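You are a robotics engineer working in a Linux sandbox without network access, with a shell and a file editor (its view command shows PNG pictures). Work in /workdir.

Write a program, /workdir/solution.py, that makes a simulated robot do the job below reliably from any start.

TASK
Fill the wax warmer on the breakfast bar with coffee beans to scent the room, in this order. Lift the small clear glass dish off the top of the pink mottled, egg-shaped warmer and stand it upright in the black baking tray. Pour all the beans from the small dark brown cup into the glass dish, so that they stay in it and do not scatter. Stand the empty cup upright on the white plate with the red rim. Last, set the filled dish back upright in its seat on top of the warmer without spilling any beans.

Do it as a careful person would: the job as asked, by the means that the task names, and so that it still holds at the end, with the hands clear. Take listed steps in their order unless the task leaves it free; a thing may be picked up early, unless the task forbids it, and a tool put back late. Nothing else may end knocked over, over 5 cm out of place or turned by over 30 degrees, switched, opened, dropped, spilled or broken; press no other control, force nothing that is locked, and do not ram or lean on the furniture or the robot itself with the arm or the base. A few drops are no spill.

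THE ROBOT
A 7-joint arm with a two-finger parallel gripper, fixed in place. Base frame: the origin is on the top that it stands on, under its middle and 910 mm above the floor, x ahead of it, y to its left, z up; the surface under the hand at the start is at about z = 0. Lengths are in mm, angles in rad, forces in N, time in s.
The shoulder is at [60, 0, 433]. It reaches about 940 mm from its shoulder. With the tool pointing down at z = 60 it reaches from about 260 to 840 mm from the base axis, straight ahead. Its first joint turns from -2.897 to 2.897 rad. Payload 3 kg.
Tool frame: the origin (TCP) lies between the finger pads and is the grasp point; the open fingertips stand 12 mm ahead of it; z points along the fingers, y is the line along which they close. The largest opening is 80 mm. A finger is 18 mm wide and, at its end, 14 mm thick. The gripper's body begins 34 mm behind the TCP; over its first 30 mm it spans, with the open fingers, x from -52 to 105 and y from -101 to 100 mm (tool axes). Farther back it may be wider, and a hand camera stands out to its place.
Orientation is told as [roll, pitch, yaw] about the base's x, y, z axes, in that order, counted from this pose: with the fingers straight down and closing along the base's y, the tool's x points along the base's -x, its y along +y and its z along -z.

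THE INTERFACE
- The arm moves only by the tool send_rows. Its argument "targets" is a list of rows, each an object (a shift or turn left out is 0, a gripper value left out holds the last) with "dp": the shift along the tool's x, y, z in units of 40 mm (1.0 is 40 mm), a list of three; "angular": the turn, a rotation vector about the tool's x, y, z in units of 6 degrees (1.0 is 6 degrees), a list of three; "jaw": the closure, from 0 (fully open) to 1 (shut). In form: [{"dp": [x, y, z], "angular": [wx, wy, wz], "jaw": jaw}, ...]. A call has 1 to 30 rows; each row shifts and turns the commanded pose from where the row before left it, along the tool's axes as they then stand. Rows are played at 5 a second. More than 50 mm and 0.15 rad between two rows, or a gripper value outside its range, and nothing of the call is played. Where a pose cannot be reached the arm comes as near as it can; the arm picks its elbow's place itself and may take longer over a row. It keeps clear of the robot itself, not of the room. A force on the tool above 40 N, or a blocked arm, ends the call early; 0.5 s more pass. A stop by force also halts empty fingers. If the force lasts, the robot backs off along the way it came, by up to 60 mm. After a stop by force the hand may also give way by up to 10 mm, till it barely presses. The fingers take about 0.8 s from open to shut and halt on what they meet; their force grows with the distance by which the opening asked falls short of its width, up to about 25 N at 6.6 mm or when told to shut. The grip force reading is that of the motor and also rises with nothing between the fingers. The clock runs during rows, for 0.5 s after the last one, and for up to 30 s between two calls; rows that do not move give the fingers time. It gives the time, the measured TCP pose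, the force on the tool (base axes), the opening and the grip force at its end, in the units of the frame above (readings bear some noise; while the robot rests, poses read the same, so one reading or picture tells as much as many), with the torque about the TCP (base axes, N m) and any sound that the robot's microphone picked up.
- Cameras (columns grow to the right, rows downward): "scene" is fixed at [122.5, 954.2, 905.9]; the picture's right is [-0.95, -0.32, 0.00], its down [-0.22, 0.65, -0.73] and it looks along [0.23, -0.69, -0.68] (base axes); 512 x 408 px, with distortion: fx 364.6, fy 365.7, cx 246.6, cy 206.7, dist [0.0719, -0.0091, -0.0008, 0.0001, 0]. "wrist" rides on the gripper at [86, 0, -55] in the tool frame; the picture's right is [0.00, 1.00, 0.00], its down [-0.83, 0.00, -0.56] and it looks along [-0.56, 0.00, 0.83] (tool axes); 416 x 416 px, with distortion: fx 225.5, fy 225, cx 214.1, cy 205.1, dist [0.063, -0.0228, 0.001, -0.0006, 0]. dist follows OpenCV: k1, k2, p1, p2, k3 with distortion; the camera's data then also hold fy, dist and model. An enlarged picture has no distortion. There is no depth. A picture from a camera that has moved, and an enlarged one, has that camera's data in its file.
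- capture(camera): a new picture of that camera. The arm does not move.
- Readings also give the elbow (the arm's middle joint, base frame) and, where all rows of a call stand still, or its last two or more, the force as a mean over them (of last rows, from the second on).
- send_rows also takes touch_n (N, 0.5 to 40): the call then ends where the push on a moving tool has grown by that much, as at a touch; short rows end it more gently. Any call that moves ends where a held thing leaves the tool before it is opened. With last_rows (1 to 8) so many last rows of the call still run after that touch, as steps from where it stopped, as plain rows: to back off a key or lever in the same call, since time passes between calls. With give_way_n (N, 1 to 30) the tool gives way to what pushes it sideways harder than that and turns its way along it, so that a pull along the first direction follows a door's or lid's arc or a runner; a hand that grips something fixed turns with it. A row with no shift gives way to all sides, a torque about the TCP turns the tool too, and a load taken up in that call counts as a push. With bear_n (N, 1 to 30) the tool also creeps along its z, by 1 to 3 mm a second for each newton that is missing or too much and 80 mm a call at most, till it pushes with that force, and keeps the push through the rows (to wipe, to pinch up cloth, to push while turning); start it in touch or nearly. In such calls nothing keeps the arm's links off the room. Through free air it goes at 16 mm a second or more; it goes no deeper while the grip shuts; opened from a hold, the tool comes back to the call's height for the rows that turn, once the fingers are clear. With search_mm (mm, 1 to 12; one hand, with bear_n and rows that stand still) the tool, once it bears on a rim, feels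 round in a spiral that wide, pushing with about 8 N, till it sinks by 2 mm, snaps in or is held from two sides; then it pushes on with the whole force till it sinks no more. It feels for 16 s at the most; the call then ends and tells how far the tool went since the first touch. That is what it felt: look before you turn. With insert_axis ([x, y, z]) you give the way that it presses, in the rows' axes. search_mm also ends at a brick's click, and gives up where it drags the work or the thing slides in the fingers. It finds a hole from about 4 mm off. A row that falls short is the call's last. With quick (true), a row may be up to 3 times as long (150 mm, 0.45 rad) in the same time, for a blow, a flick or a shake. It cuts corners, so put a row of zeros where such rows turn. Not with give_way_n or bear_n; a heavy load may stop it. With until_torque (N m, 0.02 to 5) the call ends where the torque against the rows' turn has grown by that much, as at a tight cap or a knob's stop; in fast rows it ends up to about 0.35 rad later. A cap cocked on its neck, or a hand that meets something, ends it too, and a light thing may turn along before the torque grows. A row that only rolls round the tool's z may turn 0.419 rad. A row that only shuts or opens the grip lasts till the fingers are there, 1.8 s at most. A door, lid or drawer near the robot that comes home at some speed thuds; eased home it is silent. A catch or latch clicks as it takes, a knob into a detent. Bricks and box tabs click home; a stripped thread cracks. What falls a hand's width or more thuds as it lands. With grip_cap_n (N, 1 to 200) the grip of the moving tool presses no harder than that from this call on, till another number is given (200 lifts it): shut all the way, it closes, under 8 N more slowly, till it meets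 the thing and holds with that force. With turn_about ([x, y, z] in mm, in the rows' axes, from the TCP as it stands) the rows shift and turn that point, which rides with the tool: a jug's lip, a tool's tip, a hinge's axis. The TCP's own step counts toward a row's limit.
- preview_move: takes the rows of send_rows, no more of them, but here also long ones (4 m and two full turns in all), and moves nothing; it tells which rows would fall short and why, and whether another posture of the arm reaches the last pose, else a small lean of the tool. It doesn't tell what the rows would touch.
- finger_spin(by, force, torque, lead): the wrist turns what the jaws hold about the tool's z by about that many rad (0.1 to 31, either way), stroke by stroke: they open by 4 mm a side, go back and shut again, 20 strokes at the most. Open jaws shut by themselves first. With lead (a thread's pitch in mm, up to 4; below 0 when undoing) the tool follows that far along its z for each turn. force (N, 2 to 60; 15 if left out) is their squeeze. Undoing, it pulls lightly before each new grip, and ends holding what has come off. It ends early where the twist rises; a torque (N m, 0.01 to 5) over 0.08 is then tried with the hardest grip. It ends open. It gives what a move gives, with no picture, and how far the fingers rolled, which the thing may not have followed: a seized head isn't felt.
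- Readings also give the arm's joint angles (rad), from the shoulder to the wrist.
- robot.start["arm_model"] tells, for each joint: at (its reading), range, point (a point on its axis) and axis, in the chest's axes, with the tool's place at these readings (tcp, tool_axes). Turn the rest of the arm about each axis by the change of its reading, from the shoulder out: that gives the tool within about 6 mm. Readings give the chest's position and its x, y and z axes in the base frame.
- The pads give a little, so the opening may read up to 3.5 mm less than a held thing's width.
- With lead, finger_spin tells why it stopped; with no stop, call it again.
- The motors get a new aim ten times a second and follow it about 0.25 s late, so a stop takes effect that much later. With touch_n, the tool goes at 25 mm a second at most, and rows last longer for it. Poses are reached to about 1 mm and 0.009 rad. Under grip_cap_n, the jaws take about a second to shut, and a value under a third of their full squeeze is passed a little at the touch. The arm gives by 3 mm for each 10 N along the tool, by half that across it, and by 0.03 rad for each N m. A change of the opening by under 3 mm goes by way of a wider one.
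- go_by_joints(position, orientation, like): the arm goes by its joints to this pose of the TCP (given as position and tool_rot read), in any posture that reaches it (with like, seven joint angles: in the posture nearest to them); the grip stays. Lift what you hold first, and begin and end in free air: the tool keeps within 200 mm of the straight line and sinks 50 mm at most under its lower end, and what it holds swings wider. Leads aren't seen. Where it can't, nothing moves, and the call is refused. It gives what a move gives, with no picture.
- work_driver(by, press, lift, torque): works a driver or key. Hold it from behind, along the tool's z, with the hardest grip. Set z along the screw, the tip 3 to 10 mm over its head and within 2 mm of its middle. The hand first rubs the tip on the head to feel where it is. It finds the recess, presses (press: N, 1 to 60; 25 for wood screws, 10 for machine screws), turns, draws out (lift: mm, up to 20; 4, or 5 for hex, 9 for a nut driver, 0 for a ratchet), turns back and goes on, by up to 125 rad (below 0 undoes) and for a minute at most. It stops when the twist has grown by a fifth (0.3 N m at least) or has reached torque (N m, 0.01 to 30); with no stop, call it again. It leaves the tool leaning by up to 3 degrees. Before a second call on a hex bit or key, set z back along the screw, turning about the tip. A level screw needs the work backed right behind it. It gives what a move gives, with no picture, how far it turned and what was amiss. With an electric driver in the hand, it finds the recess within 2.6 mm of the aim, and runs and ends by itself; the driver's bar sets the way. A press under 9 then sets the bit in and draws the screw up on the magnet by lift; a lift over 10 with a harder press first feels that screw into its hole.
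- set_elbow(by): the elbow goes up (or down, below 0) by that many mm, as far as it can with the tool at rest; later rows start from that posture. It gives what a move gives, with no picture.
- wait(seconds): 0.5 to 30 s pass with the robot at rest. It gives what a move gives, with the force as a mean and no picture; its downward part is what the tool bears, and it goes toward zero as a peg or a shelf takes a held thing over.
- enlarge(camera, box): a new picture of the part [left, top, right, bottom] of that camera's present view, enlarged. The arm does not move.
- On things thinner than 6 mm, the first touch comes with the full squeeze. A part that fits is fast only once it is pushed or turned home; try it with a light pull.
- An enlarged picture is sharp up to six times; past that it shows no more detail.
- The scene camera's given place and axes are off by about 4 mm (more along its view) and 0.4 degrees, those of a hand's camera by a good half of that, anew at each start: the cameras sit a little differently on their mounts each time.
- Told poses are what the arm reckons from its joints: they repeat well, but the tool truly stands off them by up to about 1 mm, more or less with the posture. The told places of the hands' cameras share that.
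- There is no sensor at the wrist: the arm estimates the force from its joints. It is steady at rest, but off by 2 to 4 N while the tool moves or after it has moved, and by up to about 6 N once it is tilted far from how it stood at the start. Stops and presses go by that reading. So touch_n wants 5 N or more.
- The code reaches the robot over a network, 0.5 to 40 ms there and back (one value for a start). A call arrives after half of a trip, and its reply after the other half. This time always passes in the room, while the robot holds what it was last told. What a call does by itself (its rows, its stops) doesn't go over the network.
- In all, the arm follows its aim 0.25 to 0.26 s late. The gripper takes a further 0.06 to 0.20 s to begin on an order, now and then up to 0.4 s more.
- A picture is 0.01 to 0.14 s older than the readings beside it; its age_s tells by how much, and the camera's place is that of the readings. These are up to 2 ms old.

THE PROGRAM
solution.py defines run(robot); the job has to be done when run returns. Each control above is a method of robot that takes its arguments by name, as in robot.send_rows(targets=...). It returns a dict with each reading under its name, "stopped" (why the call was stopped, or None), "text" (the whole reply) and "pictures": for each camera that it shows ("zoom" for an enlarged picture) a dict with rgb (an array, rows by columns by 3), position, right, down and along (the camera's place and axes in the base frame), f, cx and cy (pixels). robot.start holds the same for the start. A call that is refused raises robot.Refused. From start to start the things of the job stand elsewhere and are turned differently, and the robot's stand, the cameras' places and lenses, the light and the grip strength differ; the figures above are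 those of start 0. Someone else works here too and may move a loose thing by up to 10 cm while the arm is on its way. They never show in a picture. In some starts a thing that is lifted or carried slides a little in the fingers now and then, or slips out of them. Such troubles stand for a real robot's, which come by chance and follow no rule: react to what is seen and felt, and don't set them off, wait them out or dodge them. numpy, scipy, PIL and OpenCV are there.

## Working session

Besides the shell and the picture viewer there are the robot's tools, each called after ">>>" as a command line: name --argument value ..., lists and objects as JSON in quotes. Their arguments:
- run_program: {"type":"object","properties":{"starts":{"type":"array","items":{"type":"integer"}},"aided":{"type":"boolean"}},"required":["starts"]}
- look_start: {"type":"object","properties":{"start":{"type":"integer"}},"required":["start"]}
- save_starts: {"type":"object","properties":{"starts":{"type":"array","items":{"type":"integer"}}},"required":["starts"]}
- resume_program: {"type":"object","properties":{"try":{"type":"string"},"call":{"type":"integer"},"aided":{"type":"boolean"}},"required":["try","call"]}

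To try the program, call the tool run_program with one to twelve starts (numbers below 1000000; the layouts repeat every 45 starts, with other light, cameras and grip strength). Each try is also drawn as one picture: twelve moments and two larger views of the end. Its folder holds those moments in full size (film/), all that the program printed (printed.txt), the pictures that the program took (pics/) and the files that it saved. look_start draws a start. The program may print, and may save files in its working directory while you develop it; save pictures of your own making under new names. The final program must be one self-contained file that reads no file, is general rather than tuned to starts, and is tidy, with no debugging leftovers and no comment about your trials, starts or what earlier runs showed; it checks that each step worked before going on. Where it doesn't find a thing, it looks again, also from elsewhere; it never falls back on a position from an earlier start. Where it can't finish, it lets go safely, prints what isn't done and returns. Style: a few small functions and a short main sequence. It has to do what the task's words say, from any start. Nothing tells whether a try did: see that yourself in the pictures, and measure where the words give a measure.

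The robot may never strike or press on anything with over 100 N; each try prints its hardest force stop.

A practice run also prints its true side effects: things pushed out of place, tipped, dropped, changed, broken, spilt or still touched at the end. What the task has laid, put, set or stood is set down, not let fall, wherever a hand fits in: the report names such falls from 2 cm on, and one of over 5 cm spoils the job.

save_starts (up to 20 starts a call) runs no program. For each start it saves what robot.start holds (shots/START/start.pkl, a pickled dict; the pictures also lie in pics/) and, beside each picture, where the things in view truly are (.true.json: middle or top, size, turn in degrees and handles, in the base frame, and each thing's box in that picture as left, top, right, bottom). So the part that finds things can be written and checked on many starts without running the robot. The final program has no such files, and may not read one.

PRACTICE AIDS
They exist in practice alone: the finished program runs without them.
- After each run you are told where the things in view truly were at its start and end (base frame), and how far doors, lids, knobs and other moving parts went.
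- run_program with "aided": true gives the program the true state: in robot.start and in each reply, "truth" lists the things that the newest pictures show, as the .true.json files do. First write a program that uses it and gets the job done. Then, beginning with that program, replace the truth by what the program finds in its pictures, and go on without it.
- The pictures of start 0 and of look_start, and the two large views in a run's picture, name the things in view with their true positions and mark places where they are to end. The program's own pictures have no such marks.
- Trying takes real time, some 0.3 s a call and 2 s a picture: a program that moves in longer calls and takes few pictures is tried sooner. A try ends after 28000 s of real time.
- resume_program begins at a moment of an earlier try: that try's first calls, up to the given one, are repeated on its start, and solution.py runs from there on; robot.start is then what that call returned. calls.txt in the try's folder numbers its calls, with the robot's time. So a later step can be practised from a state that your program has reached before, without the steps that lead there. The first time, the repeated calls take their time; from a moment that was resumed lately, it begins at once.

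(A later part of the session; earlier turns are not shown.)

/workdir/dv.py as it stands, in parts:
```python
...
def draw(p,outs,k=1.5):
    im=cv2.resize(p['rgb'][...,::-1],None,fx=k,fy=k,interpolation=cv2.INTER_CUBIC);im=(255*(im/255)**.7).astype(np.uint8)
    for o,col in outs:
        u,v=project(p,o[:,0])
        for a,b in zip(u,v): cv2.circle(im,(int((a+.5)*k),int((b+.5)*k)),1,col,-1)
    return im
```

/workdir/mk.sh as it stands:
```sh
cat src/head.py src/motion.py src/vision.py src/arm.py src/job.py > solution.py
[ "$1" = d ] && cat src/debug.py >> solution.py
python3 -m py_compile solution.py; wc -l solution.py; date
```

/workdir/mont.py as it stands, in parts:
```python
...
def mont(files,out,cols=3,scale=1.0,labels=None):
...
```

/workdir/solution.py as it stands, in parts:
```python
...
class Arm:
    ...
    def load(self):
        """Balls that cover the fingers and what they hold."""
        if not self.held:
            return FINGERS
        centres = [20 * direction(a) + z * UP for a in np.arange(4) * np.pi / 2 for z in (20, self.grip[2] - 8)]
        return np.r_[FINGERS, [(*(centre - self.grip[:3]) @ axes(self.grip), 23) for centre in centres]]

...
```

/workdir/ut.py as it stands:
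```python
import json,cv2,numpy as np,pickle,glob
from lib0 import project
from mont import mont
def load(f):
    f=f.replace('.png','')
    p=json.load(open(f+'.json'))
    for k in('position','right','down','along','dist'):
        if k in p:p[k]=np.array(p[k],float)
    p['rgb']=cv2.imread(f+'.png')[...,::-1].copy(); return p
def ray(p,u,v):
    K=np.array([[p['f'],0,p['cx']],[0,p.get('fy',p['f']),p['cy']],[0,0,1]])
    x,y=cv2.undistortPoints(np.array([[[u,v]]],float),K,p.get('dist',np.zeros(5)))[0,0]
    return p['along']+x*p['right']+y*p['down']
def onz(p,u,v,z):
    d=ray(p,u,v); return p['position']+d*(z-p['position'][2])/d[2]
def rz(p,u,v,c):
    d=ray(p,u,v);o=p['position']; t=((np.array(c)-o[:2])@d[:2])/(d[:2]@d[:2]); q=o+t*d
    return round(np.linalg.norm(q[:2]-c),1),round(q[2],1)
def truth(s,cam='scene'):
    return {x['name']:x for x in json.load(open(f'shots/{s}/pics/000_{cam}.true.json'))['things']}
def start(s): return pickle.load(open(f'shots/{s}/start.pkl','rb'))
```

```bash
cd /workdir && sh mk.sh; grep -E "@|##|!!|cost" runs/018_start151/dbg.txt | cut -c1-170 | grep -v "cost 0\." | head -70; echo; grep -n -E "left|slip|leav" runs/018_start15[14]/dbg.txt runs/018_start141/dbg.txt | cut -c1-300
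```

```text
824 solution.py
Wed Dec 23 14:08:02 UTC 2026
   @survey {'warmer': [-15.0, -2.0], 'plate': [0.5, 2.2], 'tray': [0.2, -3.2], 'cup': [-2.8, -5.2], 'mug': [478.8, -188.5, 0.0]}
   @update warmer pic 16 moved 13.1 scores [0.43, 0.43] err [-2.0, -0.4]
   @update tray pic 19 moved 86.6 scores [0.29, 0.62] err [-1.5, -0.0]
   @update tray pic 23 moved 0.8 scores [0.68, 0.68] err [-2.2, -0.0]
   @update dish pic 26 moved 1.5 scores [0.33, 0.32] err [-3.5, 0.1]
   @ahead dish pic 30 True 0.26 [1.9, -0.4] err [-2.9, 0.9]
   ## FAULT aheaddish
   @update dish pic 33 moved 1.1 scores [0.29, 0.29] err [-3.4, -0.1]
   @ahead dish pic 37 True 0.38 [-1.2, 0.2] err [-2.7, -0.1]
   ## FAULT lose1
   @grip dish pic 44 [-0.01, 0.07] [0.0, 38.7, 29.0] 0.0 err [-1.8, -0.6, 53.3] lean 0.1 0
   @update tray pic 54 moved 0.0 scores [0.68, 0.68] err [-2.2, -0.0]
   @update dish pic 58 moved 1.9 scores [0.3, 0.3] err [-3.5, -0.1]
   @ahead dish pic 62 True 0.39 [-1.4, 0.5] err [-2.8, -0.3]
   @grip dish pic 66 [0.29, 0.29] [-0.6, 38.0, 29.6] 0.0 err [-2.2, -0.5, -1.1] lean 0.1 1
   @update tray pic 71 moved 0.0 scores [0.54, 0.54] err [-2.2, -0.0]
   @grip dish pic 73 [0.34, 0.34] [-0.4, 38.0, 29.4] 0.0 err [-1.2, -0.4, 0.1] lean 0.0 1
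   @update tray pic 81 moved 0.8 scores [0.68, 0.68] err [-1.5, -0.0]
   @update dish pic 84 moved 2.3 scores [0.76, 0.76] err [-2.2, 0.2]
   @update cup pic 88 moved 98.8 scores [0.16, 0.52] err [-1.8, 2.7]
   @update cup pic 91 moved 3.7 scores [0.61, 0.61] err [-1.4, -1.0]
   @ahead cup pic 95 True 0.51 [3.5, 0.1] err [-1.9, 0.7]
   ## FAULT aheadcup
   @update cup pic 98 moved 1.7 scores [0.61, 0.61] err [-1.4, -0.9]
   @ahead cup pic 102 True 0.59 [3.5, 1.1] err [-1.5, 1.0]
   @grip cup pic 106 [0.53, 0.53] [-3.0, 0.0, 62.9] 44.1 err [-0.8, 2.0, 1.2] lean -0.8 0
   @grip cup pic 113 [0.53, 0.53] [-1.1, 0.0, 63.0] 42.2 err [-2.1, 0.8, -0.3] lean 63.4 66
   @update dish pic 114 moved 0.9 scores [0.39, 0.39] err [-1.2, -0.0]
   @grip cup pic 117 [0.57, 0.57] [-1.3, 0.0, 63.4] 42.4 err [-1.1, -0.0, -0.7] lean 92.2 94
   cost 18.77 n 0
   @grip cup pic 130 [0.56, 0.56] [-3.3, 0.0, 62.8] 42.4 err [-1.1, 3.1, 1.3] lean 0.1 2
   @update plate pic 139 moved 98.7 scores [0.01, 0.7] err [0.3, 0.7]
   @update plate pic 143 moved 0.0 scores [0.71, 0.71] err [0.3, 0.7]
   @update cup pic 149 moved 3.4 scores [0.65, 0.65] err [1.5, 1.4]
   @ahead cup pic 154 True 0.48 [2.5, 2.9] err [-0.2, 2.2]
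   @grip cup pic 158 [0.52, 0.52] [-2.2, 0.0, 62.7] 43.7 err [-1.9, 2.2, 1.6] lean -1.4 1
   cost 1.82 n 40
   @update plate pic 165 moved 0.0 scores [0.51, 0.51] err [0.3, 0.7]
   @grip cup pic 167 [0.54, 0.54] [-1.8, 0.0, 62.5] 43.5 err [0.2, 1.7, 2.1] lean -0.3 1
   @update plate pic 176 moved 1.7 scores [0.71, 0.71] err [-0.9, 1.9]
   @update cup pic 182 moved 3.0 scores [0.74, 0.74] err [-0.1, 0.7]
   @update warmer pic 187 moved 1.0 scores [0.45, 0.45] err [-3.0, 0.1]
   @update dish pic 192 moved 1.8 scores [0.76, 0.76] err [0.3, 0.8]
   @ahead dish pic 196 True 0.66 [-1.4, 1.1] err [-0.5, 1.0]
   ## FAULT lose0
   @grip dish pic 203 [0.04, 0.09] [0.0, 38.7, 29.0] 0.0 err [-1.2, 1.2, 54.0] lean 0.4 0
   @update warmer pic 212 moved 3.3 scores [0.44, 0.44] err [-0.1, 1.8]
   @update dish pic 216 moved 2.0 scores [0.76, 0.76] err [0.4, -0.0]
   @ahead dish pic 220 True 0.61 [-1.5, 1.9] err [-0.8, 0.2]
   !! MOVED dish [417.0, 331.0, 24.0] [413.0, 329.0, 24.0] tilt 0 call 222 hand was [390, 359, 33] now [390.4, 359.2, 32.7]
   @grip dish pic 224 [0.43, 0.43] [4.9, 35.7, 28.4] 0.0 err [-2.2, 1.3, -0.2] lean -0.1 0
   @update warmer pic 229 moved 0.0 scores [0.48, 0.48] err [-0.1, 1.8]
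   @update dish pic 238 moved 2.2 scores [0.27, 0.27] err [-3.9, 0.0]

runs/018_start154/dbg.txt:127:127 208.4 [14, -746, 269] [-64, 45, 0] F [-1, 1, 0] w 0.0 q [-1.6, 0.6, -0.0, 1.7, 1.4, 0.4, -1.7] inhand [161, 9, 166] tilt 0  stopped in row 6: the held thing left the tool; the commanded pose is now the measured one 
runs/018_start154/dbg.txt:205:206 346.8 [86, -469, 70] [51, -30, -6] F [1, 1, 1] w 0.0 q [-1.3, 0.6, -0.2, 2.2, -2.3, 0.2, 0.0] inhand [-25, -35, 43] tilt 0  stopped in row 7: the held thing left the tool; the commanded pose is now the measured one 
runs/018_start141/dbg.txt:124:123 179.9 [674, 54, 102] [65, 45, 0] F [0, -1, -2] w 0.0 q [-0.3, 0.8, 0.3, 1.9, 1.3, 0.6, -2.4] inhand [43, -4, 47] tilt 0  stopped in row 1: the held thing left the tool; the commanded pose is now the measured one 
```

```bash
cd /workdir && sed -n 118,132p runs/018_start154/dbg.txt | cut -c1-200; sed -n 200,212p runs/018_start154/dbg.txt | cut -c1-200; cat c1.py
```

```text
118 195.0 [-11, -700, 269] [-64, 45, 0] F [0, 2, 0] w 79.9 q [-1.7, 0.5, 0.1, 1.9, 1.4, 0.3, -1.9]    
119 196.8 [-10, -698, 119] [-63, 45, 0] F [-1, 2, 2] w 79.9 q [-1.8, 0.9, 0.1, 1.7, 1.8, 0.3, -2.3]    
   @ahead cup pic 120 True 0.56 [-3.9, -1.0] err [-0.6, -0.6]
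121 201.2 [13, -746, 64] [-64, 45, 0] F [-1, 2, 1] w 79.9 q [-1.7, 1.1, 0.1, 1.4, 1.7, 0.3, -2.2]    
122 202.8 [13, -746, 64] [-63, 45, 0] F [-1, 2, 1] w 68.0 q [-1.7, 1.1, 0.1, 1.4, 1.7, 0.3, -2.2]    
123 204.8 [13, -747, 102] [-63, 45, 0] F [-1, 1, -1] w 68.0 q [-1.7, 1.0, 0.1, 1.5, 1.7, 0.3, -2.1] inhand [18, -1, 20] tilt 0   
   @grip cup pic 124 [0.55, 0.55] [-1.7, 0.0, 62.7] 43.5 err [0.9, -0.7, 1.7] lean -1.4 0
   cost 0.16 n 148
126 206.4 [13, -747, 102] [-63, 45, 0] F [-1, 1, -1] w 68.0 q [-1.7, 1.0, 0.1, 1.5, 1.7, 0.3, -2.1] inhand [18, -1, 20] tilt 0   
127 208.4 [14, -746, 269] [-64, 45, 0] F [-1, 1, 0] w 0.0 q [-1.6, 0.6, -0.0, 1.7, 1.4, 0.4, -1.7] inhand [161, 9, 166] tilt 0  stopped in row 6: the held thing left the tool; the commanded pose is no
128 209.9 [14, -746, 269] [-64, 45, 0] F [-1, 1, 0] w 79.4 q [-1.6, 0.6, -0.0, 1.7, 1.4, 0.4, -1.7]    
129 212.3 [-11, -697, 325] [-64, 45, 0] F [0, -1, 1] w 79.4 q [-1.6, 0.4, -0.1, 1.9, 1.4, 0.4, -1.7]    
130 213.6 [-11, -697, 355] [-64, 45, 0] F [1, 2, 0] w 79.4 q [-1.6, 0.4, -0.1, 1.9, 1.3, 0.4, -1.6]    
   cost 0.03 n 311
132 220.8 [73, -735, 162] [11, -22, 0] F [1, 0, 1] w 79.4 q [-1.2, 1.0, -0.4, 1.4, -0.0, 0.8, -1.6]    
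201 338.6 [85, -471, 150] [52, -30, -6] F [1, 1, 0] w 25.7 q [-1.2, 0.4, -0.4, 2.4, -2.1, 0.1, -0.2]    
202 339.8 [85, -469, 88] [51, -30, -6] F [1, 2, 1] w 25.7 q [-1.3, 0.6, -0.3, 2.3, -2.3, 0.2, -0.0]    
   @ahead dish pic 203 True 0.51 [0.0, 2.5] err [0.0, 1.4]
204 343.3 [84, -469, 33] [51, -30, -6] F [1, 0, 2] w 25.7 q [-1.3, 0.7, -0.2, 2.2, -2.4, 0.3, 0.1]    
205 344.4 [84, -469, 33] [51, -30, -6] F [1, 0, 2] w 6.4 q [-1.3, 0.7, -0.2, 2.2, -2.4, 0.3, 0.1]    
206 346.8 [86, -469, 70] [51, -30, -6] F [1, 1, 1] w 0.0 q [-1.3, 0.6, -0.2, 2.2, -2.3, 0.2, 0.0] inhand [-25, -35, 43] tilt 0  stopped in row 7: the held thing left the tool; the commanded pose is no
207 347.9 [86, -469, 70] [51, -30, -6] F [1, 1, 1] w 26.0 q [-1.3, 0.6, -0.2, 2.2, -2.3, 0.2, 0.0]    
208 349.7 [86, -470, 126] [51, -30, -6] F [2, 1, 1] w 26.0 q [-1.2, 0.5, -0.3, 2.3, -2.2, 0.2, -0.2]    
209 351.0 [86, -469, 156] [51, -30, -6] F [2, 1, 0] w 26.0 q [-1.1, 0.4, -0.4, 2.4, -2.1, 0.1, -0.3]    
   cost 0.07 n 49
211 353.5 [86, -481, 300] [51, -30, -6] F [1, 2, 0] w 26.0 q [-1.0, -0.1, -0.6, 2.6, -1.2, 0.3, -1.3]    
212 355.9 [202, -685, 301] [69, -22, 0] F [-1, 1, 0] w 26.0 q [-1.1, 0.5, -0.2, 1.9, -0.2, 0.5, -2.4]    
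213 357.4 [230, -813, 257] [70, -22, 0] F [0, 1, 1] w 26.0 q [-1.2, 1.0, -0.1, 1.1, -0.1, 0.7, -2.4]    
exec(open('dv.py').read())
import re
A=[];B=[];lab=[]
for d in sorted(glob.glob('runs/01[56]*')):
    t=open(d+'/dbg.txt').read();run=d[5:]
    cups=re.findall(r'@update cup pic (\d+)',t);n=int(cups[-1])
    m=min(int(x) for x in re.findall(r'@update dish pic (\d+)',t) if int(x)>n)
    p,l=shot(run,m);A.append(draw(p,[],0.6));lab.append(run[9:])
    p,l=shot(run,n);u,v=project(p,foot(l,'cup')+50*UP);u,v=int(u),int(v)
    B.append(cv2.resize((255*(p['rgb'][v-62:v+62,u-62:u+62,::-1]/255)**.45).astype(np.uint8),(125,125)))
mont(A,'v/a.png',6,1,lab);mont(B,'v/b.png',12,1,lab)
cv2.imwrite('v/g.png',np.vstack([cv2.imread('v/a.png'),cv2.imread('v/b.png')]))
```

View /workdir/runs/018_start154/film.png

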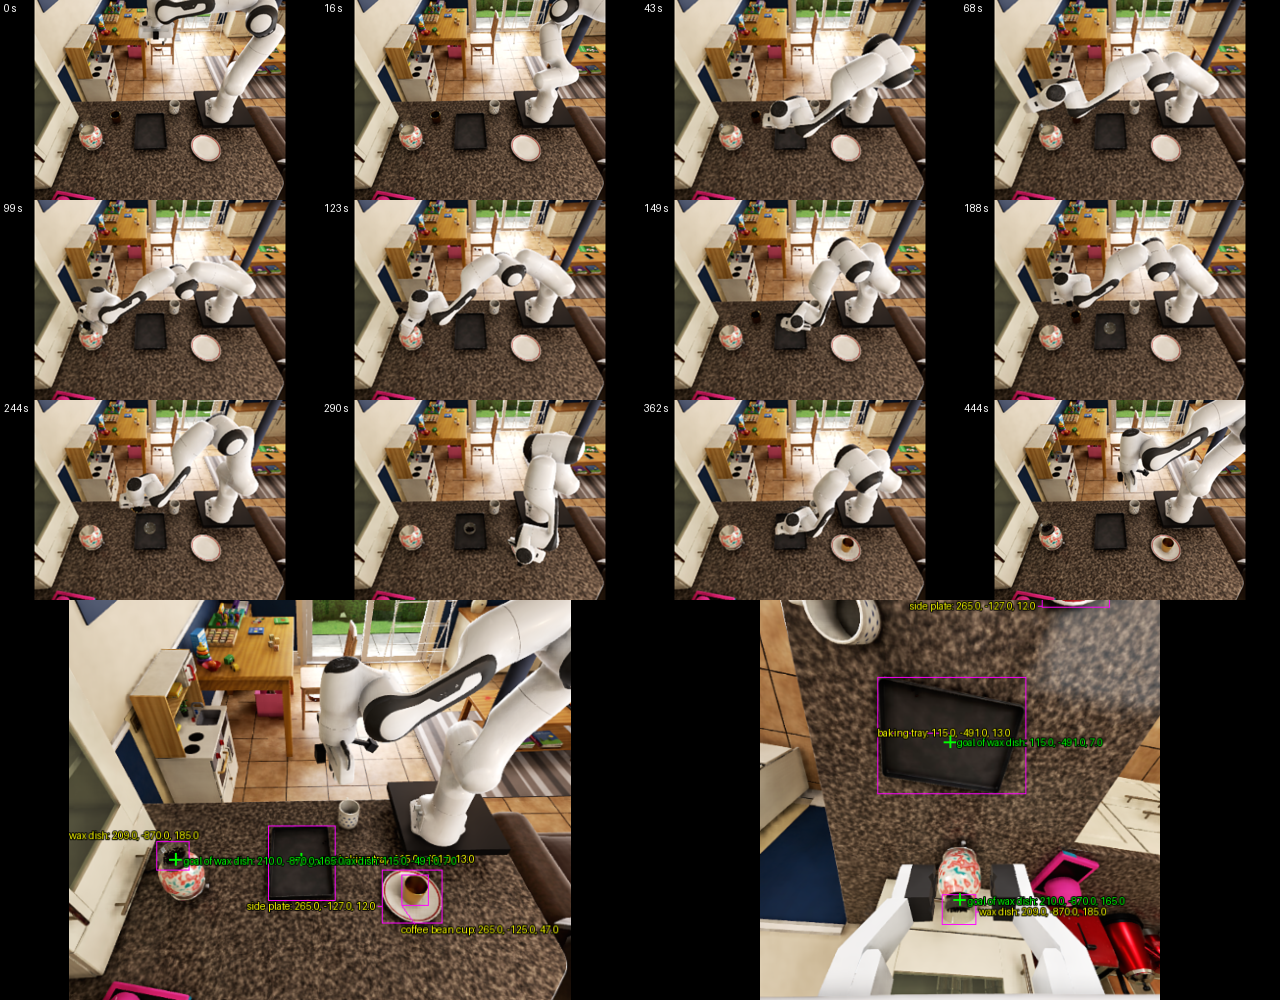

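```bash
cd /workdir && sh mk.sh && grep -n -E "truth|open\(|_p\(|FAULT" solution.py; awk 'length>120' solution.py; python3 -m pyflakes solution.py 2>/dev/null; tail -5 solution.py
```

```text
824 solution.py
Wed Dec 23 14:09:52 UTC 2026
        if not attempt(arm, counter, *step):
            give_up(arm, counter)
            print("Not done: " + "; ".join(left[0] for left in STEPS[number:]) + ".")
            return
    print("Done: the filled dish sits on the warmer and the empty cup stands on the plate.")
```

>>> run_program --starts '[200,201,202,203,204,205,206,207,208,209,210,211]'

```text
start 200: the program ran to its end; ended at 534 s after 409 calls; force stops 0; side effects: bean cup tipped; spilled 5 ml or g; spilled 5 ml, and the words allow no drop; bean cup was dropped, not set down; something was spilt; picture: runs/019_start200/film.png
truly, at the start (base frame, mm): wax dish middle [770.0, -190.0, 185.0], turned -90.0 degrees; baking tray middle [501.0, -217.0, 13.0], turned -30.0 degrees; coffee bean cup middle [540.0, -559.0, 38.0], turned 89.0 degrees; side plate middle [120.0, -291.0, 12.0], turned 12.0 degrees
truly, at the end (base frame, mm): wax dish middle [502.0, -216.0, 24.0], turned -99.0 degrees; baking tray middle [501.0, -217.0, 13.0], turned -30.0 degrees; coffee bean cup middle [621.0, -453.0, 33.0], turned -118.0 degrees; side plate middle [120.0, -291.0, 12.0], turned 12.0 degrees
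truly, parts that move: odds and ends drawer slides from 0 (shut) to 220 (open) mm: 0 at the start, 0 to 0 on the way, 0 at the end; wax warmer button slides from 0 (shut) to 3 (open) mm: -0 at the start, -0 to -0 on the way, -0 at the end
Trouble: the cup slipped out of the fingers.
Trouble: the cup is not to be seen standing upright.
Trouble: not found: cup.
Trouble: not found: cup.
Trouble: not found: cup.
Not done: pour the beans into the dish; stand the cup on the plate; set the dish back on the warmer; draw the hand clear.

start 201: the program ran to its end; ended at 249 s after 150 calls; force stops 0; side effects: none; picture: runs/019_start201/film.png
truly, at the start (base frame, mm): wax dish middle [834.0, -467.0, 185.0], turned -135.0 degrees; baking tray middle [648.0, -237.0, 13.0], turned -13.0 degrees; coffee bean cup middle [388.0, -471.0, 38.0], turned -179.0 degrees; side plate middle [302.0, 67.0, 12.0], turned 97.0 degrees
truly, at the end (base frame, mm): wax dish middle [835.0, -464.0, 185.0], turned -174.0 degrees; baking tray middle [648.0, -237.0, 13.0], turned -13.0 degrees; coffee bean cup middle [302.0, 68.0, 47.0], turned -3.0 degrees; side plate middle [302.0, 67.0, 12.0], turned 97.0 degrees; spotted mug middle [221.0, -274.0, 46.0], turned -135.0 degrees
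truly, parts that move: odds and ends drawer slides from 0 (shut) to 220 (open) mm: 0 at the start, 0 to 0 on the way, 0 at the end; glazed cupboard door turns from 0 (shut) to 100 (open) degrees: 0 at the start, 0 to 0 on the way, 0 at the end; wax warmer button slides from 0 (shut) to 3 (open) mm: -0 at the start, -0 to -0 on the way, -0 at the end
Done: the filled dish sits on the warmer and the empty cup stands on the plate.

start 202: the program ran to its end; ended at 241 s after 143 calls; force stops 0; side effects: none; picture: runs/019_start202/film.png
truly, at the start (base frame, mm): wax dish middle [679.0, 410.0, 185.0], turned -45.0 degrees; baking tray middle [332.0, 157.0, 13.0], turned -49.0 degrees; coffee bean cup middle [726.0, -76.0, 38.0], turned -24.0 degrees; side plate middle [142.0, -192.0, 12.0], turned -30.0 degrees
truly, at the end (base frame, mm): wax dish middle [678.0, 411.0, 185.0], turned -49.0 degrees; baking tray middle [332.0, 157.0, 13.0], turned -49.0 degrees; coffee bean cup middle [141.0, -199.0, 47.0], turned 30.0 degrees; side plate middle [142.0, -192.0, 12.0], turned -30.0 degrees
truly, parts that move: wax warmer button slides from 0 (shut) to 3 (open) mm: -0 at the start, -0 to -0 on the way, -0 at the end; odds and ends drawer slides from 0 (shut) to 220 (open) mm: 0 at the start, 0 to 0 on the way, 0 at the end
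Done: the filled dish sits on the warmer and the empty cup stands on the plate.

start 203: the program ran to its end; ended at 231 s after 139 calls; force stops 0; side effects: none; picture: runs/019_start203/film.png
truly, at the start (base frame, mm): wax dish middle [679.0, 410.0, 185.0], turned -45.0 degrees; baking tray middle [310.0, 178.0, 13.0], turned -10.0 degrees; coffee bean cup middle [659.0, 70.0, 38.0], turned 159.0 degrees; side plate middle [288.0, -258.0, 12.0], turned -36.0 degrees
truly, at the end (base frame, mm): wax dish middle [679.0, 411.0, 185.0], turned -49.0 degrees; baking tray middle [310.0, 178.0, 13.0], turned -10.0 degrees; coffee bean cup middle [288.0, -260.0, 47.0], turned 164.0 degrees; side plate middle [288.0, -258.0, 12.0], turned -36.0 degrees
truly, parts that move: wax warmer button slides from 0 (shut) to 3 (open) mm: -0 at the start, -0 to -0 on the way, -0 at the end; odds and ends drawer slides from 0 (shut) to 220 (open) mm: 0 at the start, 0 to 0 on the way, 0 at the end
Done: the filled dish sits on the warmer and the empty cup stands on the plate.

start 204: the program ran to its end; ended at 292 s after 185 calls; force stops 0; side effects: none; picture: runs/019_start204/film.png
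truly, at the start (base frame, mm): wax dish middle [749.0, 481.0, 185.0], turned -45.0 degrees; baking tray middle [486.0, 306.0, 13.0], turned 3.0 degrees; coffee bean cup middle [607.0, 43.0, 38.0], turned -55.0 degrees; side plate middle [279.0, -143.0, 12.0], turned 112.0 degrees
truly, at the end (base frame, mm): wax dish middle [747.0, 482.0, 185.0], turned -27.0 degrees; baking tray middle [486.0, 306.0, 13.0], turned 3.0 degrees; coffee bean cup middle [282.0, -145.0, 47.0], turned 149.0 degrees; side plate middle [279.0, -143.0, 12.0], turned 112.0 degrees
truly, parts that move: wax warmer button slides from 0 (shut) to 3 (open) mm: -0 at the start, -0 to -0 on the way, -0 at the end; odds and ends drawer slides from 0 (shut) to 220 (open) mm: 0 at the start, 0 to 0 on the way, 0 at the end
Trouble: the dish does not stand in the middle of the tray.
Done: the filled dish sits on the warmer and the empty cup stands on the plate.

start 205: the program ran to its end; ended at 225 s after 133 calls; force stops 0; side effects: none; picture: runs/019_start205/film.png
truly, at the start (base frame, mm): wax dish middle [679.0, 410.0, 185.0], turned -45.0 degrees; baking tray middle [470.0, 216.0, 13.0], turned -10.0 degrees; coffee bean cup middle [648.0, 11.0, 38.0], turned 97.0 degrees; side plate middle [223.0, -210.0, 12.0], turned 110.0 degrees
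truly, at the end (base frame, mm): wax dish middle [677.0, 410.0, 185.0], turned 4.0 degrees; baking tray middle [470.0, 216.0, 13.0], turned -10.0 degrees; coffee bean cup middle [222.0, -216.0, 47.0], turned 85.0 degrees; side plate middle [223.0, -210.0, 12.0], turned 110.0 degrees
truly, parts that move: wax warmer button slides from 0 (shut) to 3 (open) mm: -0 at the start, -0 to -0 on the way, -0 at the end; odds and ends drawer slides from 0 (shut) to 220 (open) mm: 0 at the start, 0 to 0 on the way, 0 at the end; glazed cupboard door turns from 0 (shut) to 100 (open) degrees: 0 at the start, 0 to 0 on the way, 0 at the end
Done: the filled dish sits on the warmer and the empty cup stands on the plate.

start 206: the program ran to its end; ended at 240 s after 136 calls; force stops 0; side effects: none; picture: runs/019_start206/film.png
truly, at the start (base frame, mm): wax dish middle [260.0, -820.0, 185.0], turned 180.0 degrees; baking tray middle [476.0, -393.0, 13.0], turned -79.0 degrees; coffee bean cup middle [27.0, -522.0, 38.0], turned 132.0 degrees; side plate middle [266.0, -25.0, 12.0], turned -47.0 degrees
truly, at the end (base frame, mm): wax dish middle [262.0, -819.0, 185.0], turned 125.0 degrees; baking tray middle [476.0, -393.0, 13.0], turned -79.0 degrees; coffee bean cup middle [265.0, -26.0, 47.0], turned -56.0 degrees; side plate middle [266.0, -25.0, 12.0], turned -47.0 degrees
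truly, parts that move: odds and ends drawer slides from 0 (shut) to 220 (open) mm: 0 at the start, 0 to 0 on the way, 0 at the end; wax warmer button slides from 0 (shut) to 3 (open) mm: -0 at the start, -0 to -0 on the way, -0 at the end
Done: the filled dish sits on the warmer and the empty cup stands on the plate.

start 207: the program ran to its end; ended at 274 s after 176 calls; force stops 0; side effects: none; picture: runs/019_start207/film.png
truly, at the start (base frame, mm): wax dish middle [537.0, 693.0, 185.0], turned -45.0 degrees; baking tray middle [293.0, 532.0, 13.0], turned 69.0 degrees; coffee bean cup middle [638.0, 399.0, 38.0], turned 129.0 degrees; side plate middle [42.0, 308.0, 12.0], turned 128.0 degrees
truly, at the end (base frame, mm): wax dish middle [536.0, 694.0, 185.0], turned -96.0 degrees; baking tray middle [293.0, 532.0, 13.0], turned 69.0 degrees; coffee bean cup middle [41.0, 309.0, 47.0], turned -98.0 degrees; side plate middle [42.0, 308.0, 12.0], turned 128.0 degrees
truly, parts that move: odds and ends drawer slides from 0 (shut) to 220 (open) mm: 0 at the start, 0 to 0 on the way, 0 at the end; wax warmer button slides from 0 (shut) to 3 (open) mm: -0 at the start, -0 to -0 on the way, -0 at the end; glazed cupboard door turns from 0 (shut) to 100 (open) degrees: 0 at the start, 0 to 0 on the way, 0 at the end
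Trouble: the dish does not stand in the middle of the tray.
Done: the filled dish sits on the warmer and the empty cup stands on the plate.

start 208: the program ran to its end; ended at 236 s after 143 calls; force stops 0; side effects: none; picture: runs/019_start208/film.png
truly, at the start (base frame, mm): wax dish middle [920.0, 260.0, 185.0], turned -90.0 degrees; baking tray middle [559.0, 291.0, 13.0], turned 63.0 degrees; coffee bean cup middle [464.0, 11.0, 38.0], turned -105.0 degrees; side plate middle [263.0, 260.0, 12.0], turned 84.0 degrees
truly, at the end (base frame, mm): wax dish middle [921.0, 262.0, 185.0], turned -126.0 degrees; baking tray middle [559.0, 291.0, 13.0], turned 63.0 degrees; coffee bean cup middle [267.0, 258.0, 47.0], turned -115.0 degrees; side plate middle [263.0, 260.0, 12.0], turned 84.0 degrees
truly, parts that move: wax warmer button slides from 0 (shut) to 3 (open) mm: -0 at the start, -0 to -0 on the way, -0 at the end; odds and ends drawer slides from 0 (shut) to 220 (open) mm: 0 at the start, 0 to 0 on the way, 0 at the end; glazed cupboard door turns from 0 (shut) to 100 (open) degrees: 0 at the start, 0 to 0 on the way, 0 at the end
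Done: the filled dish sits on the warmer and the empty cup stands on the plate.

start 209: the program ran to its end; ended at 259 s after 150 calls; force stops 0; side effects: none; picture: runs/019_start209/film.png
truly, at the start (base frame, mm): wax dish middle [750.0, 481.0, 185.0], turned -45.0 degrees; baking tray middle [272.0, 275.0, 13.0], turned 51.0 degrees; coffee bean cup middle [706.0, 344.0, 38.0], turned 87.0 degrees; side plate middle [290.0, -181.0, 12.0], turned -41.0 degrees
truly, at the end (base frame, mm): wax dish middle [750.0, 483.0, 185.0], turned -45.0 degrees; baking tray middle [272.0, 275.0, 13.0], turned 51.0 degrees; coffee bean cup middle [291.0, -183.0, 47.0], turned 96.0 degrees; side plate middle [290.0, -181.0, 12.0], turned -41.0 degrees
truly, parts that move: wax warmer button slides from 0 (shut) to 3 (open) mm: -0 at the start, -0 to -0 on the way, -0 at the end; odds and ends drawer slides from 0 (shut) to 220 (open) mm: 0 at the start, 0 to 0 on the way, 0 at the end
Done: the filled dish sits on the warmer and the empty cup stands on the plate.

start 210: the program ran to its end; ended at 221 s after 137 calls; force stops 0; side effects: none; picture: runs/019_start210/film.png
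truly, at the start (base frame, mm): wax dish middle [260.0, -820.0, 185.0], turned 180.0 degrees; baking tray middle [361.0, -484.0, 13.0], turned -81.0 degrees; coffee bean cup middle [-8.0, -669.0, 38.0], turned -117.0 degrees; side plate middle [431.0, -177.0, 12.0], turned 15.0 degrees
truly, at the end (base frame, mm): wax dish middle [260.0, -822.0, 185.0], turned 127.0 degrees; baking tray middle [361.0, -484.0, 13.0], turned -81.0 degrees; coffee bean cup middle [430.0, -180.0, 47.0], turned -17.0 degrees; side plate middle [431.0, -177.0, 12.0], turned 15.0 degrees
truly, parts that move: odds and ends drawer slides from 0 (shut) to 220 (open) mm: 0 at the start, 0 to 0 on the way, 0 at the end; wax warmer button slides from 0 (shut) to 3 (open) mm: -0 at the start, -0 to -0 on the way, -0 at the end; glazed cupboard door turns from 0 (shut) to 100 (open) degrees: 0 at the start, 0 to 0 on the way, 0 at the end
Done: the filled dish sits on the warmer and the empty cup stands on the plate.

start 211: the program ran to its end; ended at 230 s after 139 calls; force stops 0; side effects: none; picture: runs/019_start211/film.png
truly, at the start (base frame, mm): wax dish middle [643.0, 375.0, 185.0], turned -45.0 degrees; baking tray middle [451.0, 92.0, 13.0], turned -131.0 degrees; coffee bean cup middle [686.0, 7.0, 38.0], turned 71.0 degrees; side plate middle [164.0, -228.0, 12.0], turned 101.0 degrees
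truly, at the end (base frame, mm): wax dish middle [641.0, 374.0, 185.0], turned -13.0 degrees; baking tray middle [451.0, 92.0, 13.0], turned -131.0 degrees; coffee bean cup middle [166.0, -224.0, 47.0], turned 110.0 degrees; side plate middle [164.0, -228.0, 12.0], turned 101.0 degrees
truly, parts that move: wax warmer button slides from 0 (shut) to 3 (open) mm: -0 at the start, -0 to -0 on the way, -0 at the end; odds and ends drawer slides from 0 (shut) to 220 (open) mm: 0 at the start, 0 to 0 on the way, 0 at the end; glazed cupboard door turns from 0 (shut) to 100 (open) degrees: 0 at the start, 0 to 0 on the way, 0 at the end
Done: the filled dish sits on the warmer and the empty cup stands on the plate.
```

View /workdir/runs/019_start200/film.png

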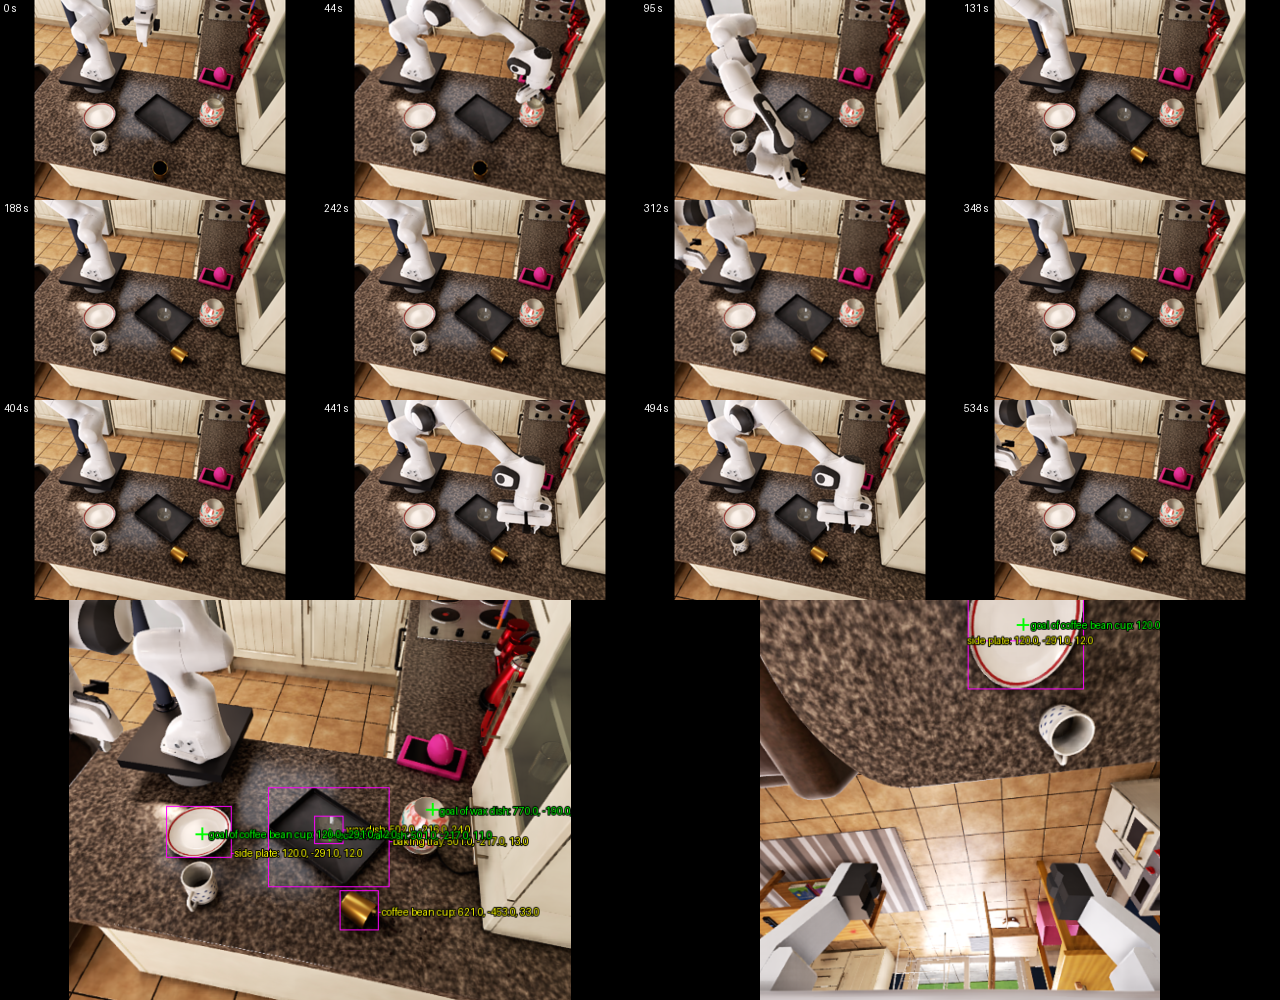

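```bash
cd /workdir && sed -n 48,85p runs/019_start200/calls.txt | cut -c1-200; ls runs/019_start200/pics | grep png | head -30 | tr '\n' ' '
```

```text
48 73.2 s preview_move
49 75.2 s send_rows
50 75.9 s send_rows
51 76.0 s capture
52 77.7 s preview_move
53 81.0 s send_rows
54 81.8 s send_rows
55 81.8 s capture
56 83.3 s send_rows
57 83.6 s preview_move
58 89.2 s send_rows
59 89.2 s capture
60 93.6 s send_rows
61 95.2 s send_rows
62 97.2 s send_rows
63 97.2 s capture
64 97.9 s preview_move
65 98.7 s send_rows
66 99.8 s send_rows
67 103.7 s send_rows
68 105.2 s send_rows
69 107.5 s send_rows
70 108.9 s send_rows
71 109.5 s preview_move
72 111.6 s send_rows
73 111.6 s capture
74 112.5 s preview_move
75 113.9 s send_rows
76 115.0 s send_rows
77 115.0 s capture
78 115.2 s capture
79 115.2 s preview_move
80 121.8 s send_rows
81 122.9 s send_rows
82 123.0 s capture
83 123.0 s preview_move
84 126.4 s send_rows
85 126.4 s capture
000_scene.png 000_wrist.png 001_scene.png 004_wrist.png 009_wrist.png 013_wrist.png 014_scene.png 021_wrist.png 024_wrist.png 029_wrist.png 035_wrist.png 040_wrist.png 044_wrist.png 047_wrist.png 057_wrist.png 061_wrist.png 066_wrist.png 072_wrist.png 077_wrist.png 089_wrist.png 093_wrist.png 094_scene.png 099_wrist.png 102_wrist.png 107_wrist.png 108_scene.png 109_scene.png 112_wrist.png 118_wrist.png 123_wrist.png 
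```

```bash
cd /workdir && cp solution.py good_019.py && sh mk.sh d && python3 - <<'E'
exec(open('dv.py').read())
F=['061','066','072','077','089','093']
mont([draw(load(f'runs/019_start200/pics/{n}_wrist.png'),[],1) for n in F],'v/a.png',3,1,F)
E
```

```text
875 solution.py
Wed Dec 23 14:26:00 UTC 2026
```

>>> run_program --starts '[200]' --aided true

```text
start 200: the program ran to its end; ended at 291 s after 181 calls; force stops 0; side effects: none; picture: runs/020_start200/film.png
truly, at the start (base frame, mm): wax dish middle [770.0, -190.0, 185.0], turned -90.0 degrees; baking tray middle [501.0, -217.0, 13.0], turned -30.0 degrees; coffee bean cup middle [540.0, -559.0, 38.0], turned 89.0 degrees; side plate middle [120.0, -291.0, 12.0], turned 12.0 degrees
truly, at the end (base frame, mm): wax dish middle [769.0, -191.0, 185.0], turned -173.0 degrees; baking tray middle [501.0, -217.0, 13.0], turned -30.0 degrees; coffee bean cup middle [115.0, -290.0, 47.0], turned 66.0 degrees; side plate middle [120.0, -291.0, 12.0], turned 12.0 degrees
truly, parts that move: odds and ends drawer slides from 0 (shut) to 220 (open) mm: 0 at the start, 0 to 0 on the way, 0 at the end; wax warmer button slides from 0 (shut) to 3 (open) mm: -0 at the start, -0 to -0 on the way, -0 at the end
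Trouble: the dish does not stand in the middle of the tray.
Trouble: the cup slipped out of the fingers.
Done: the filled dish sits on the warmer and the empty cup stands on the plate.
```

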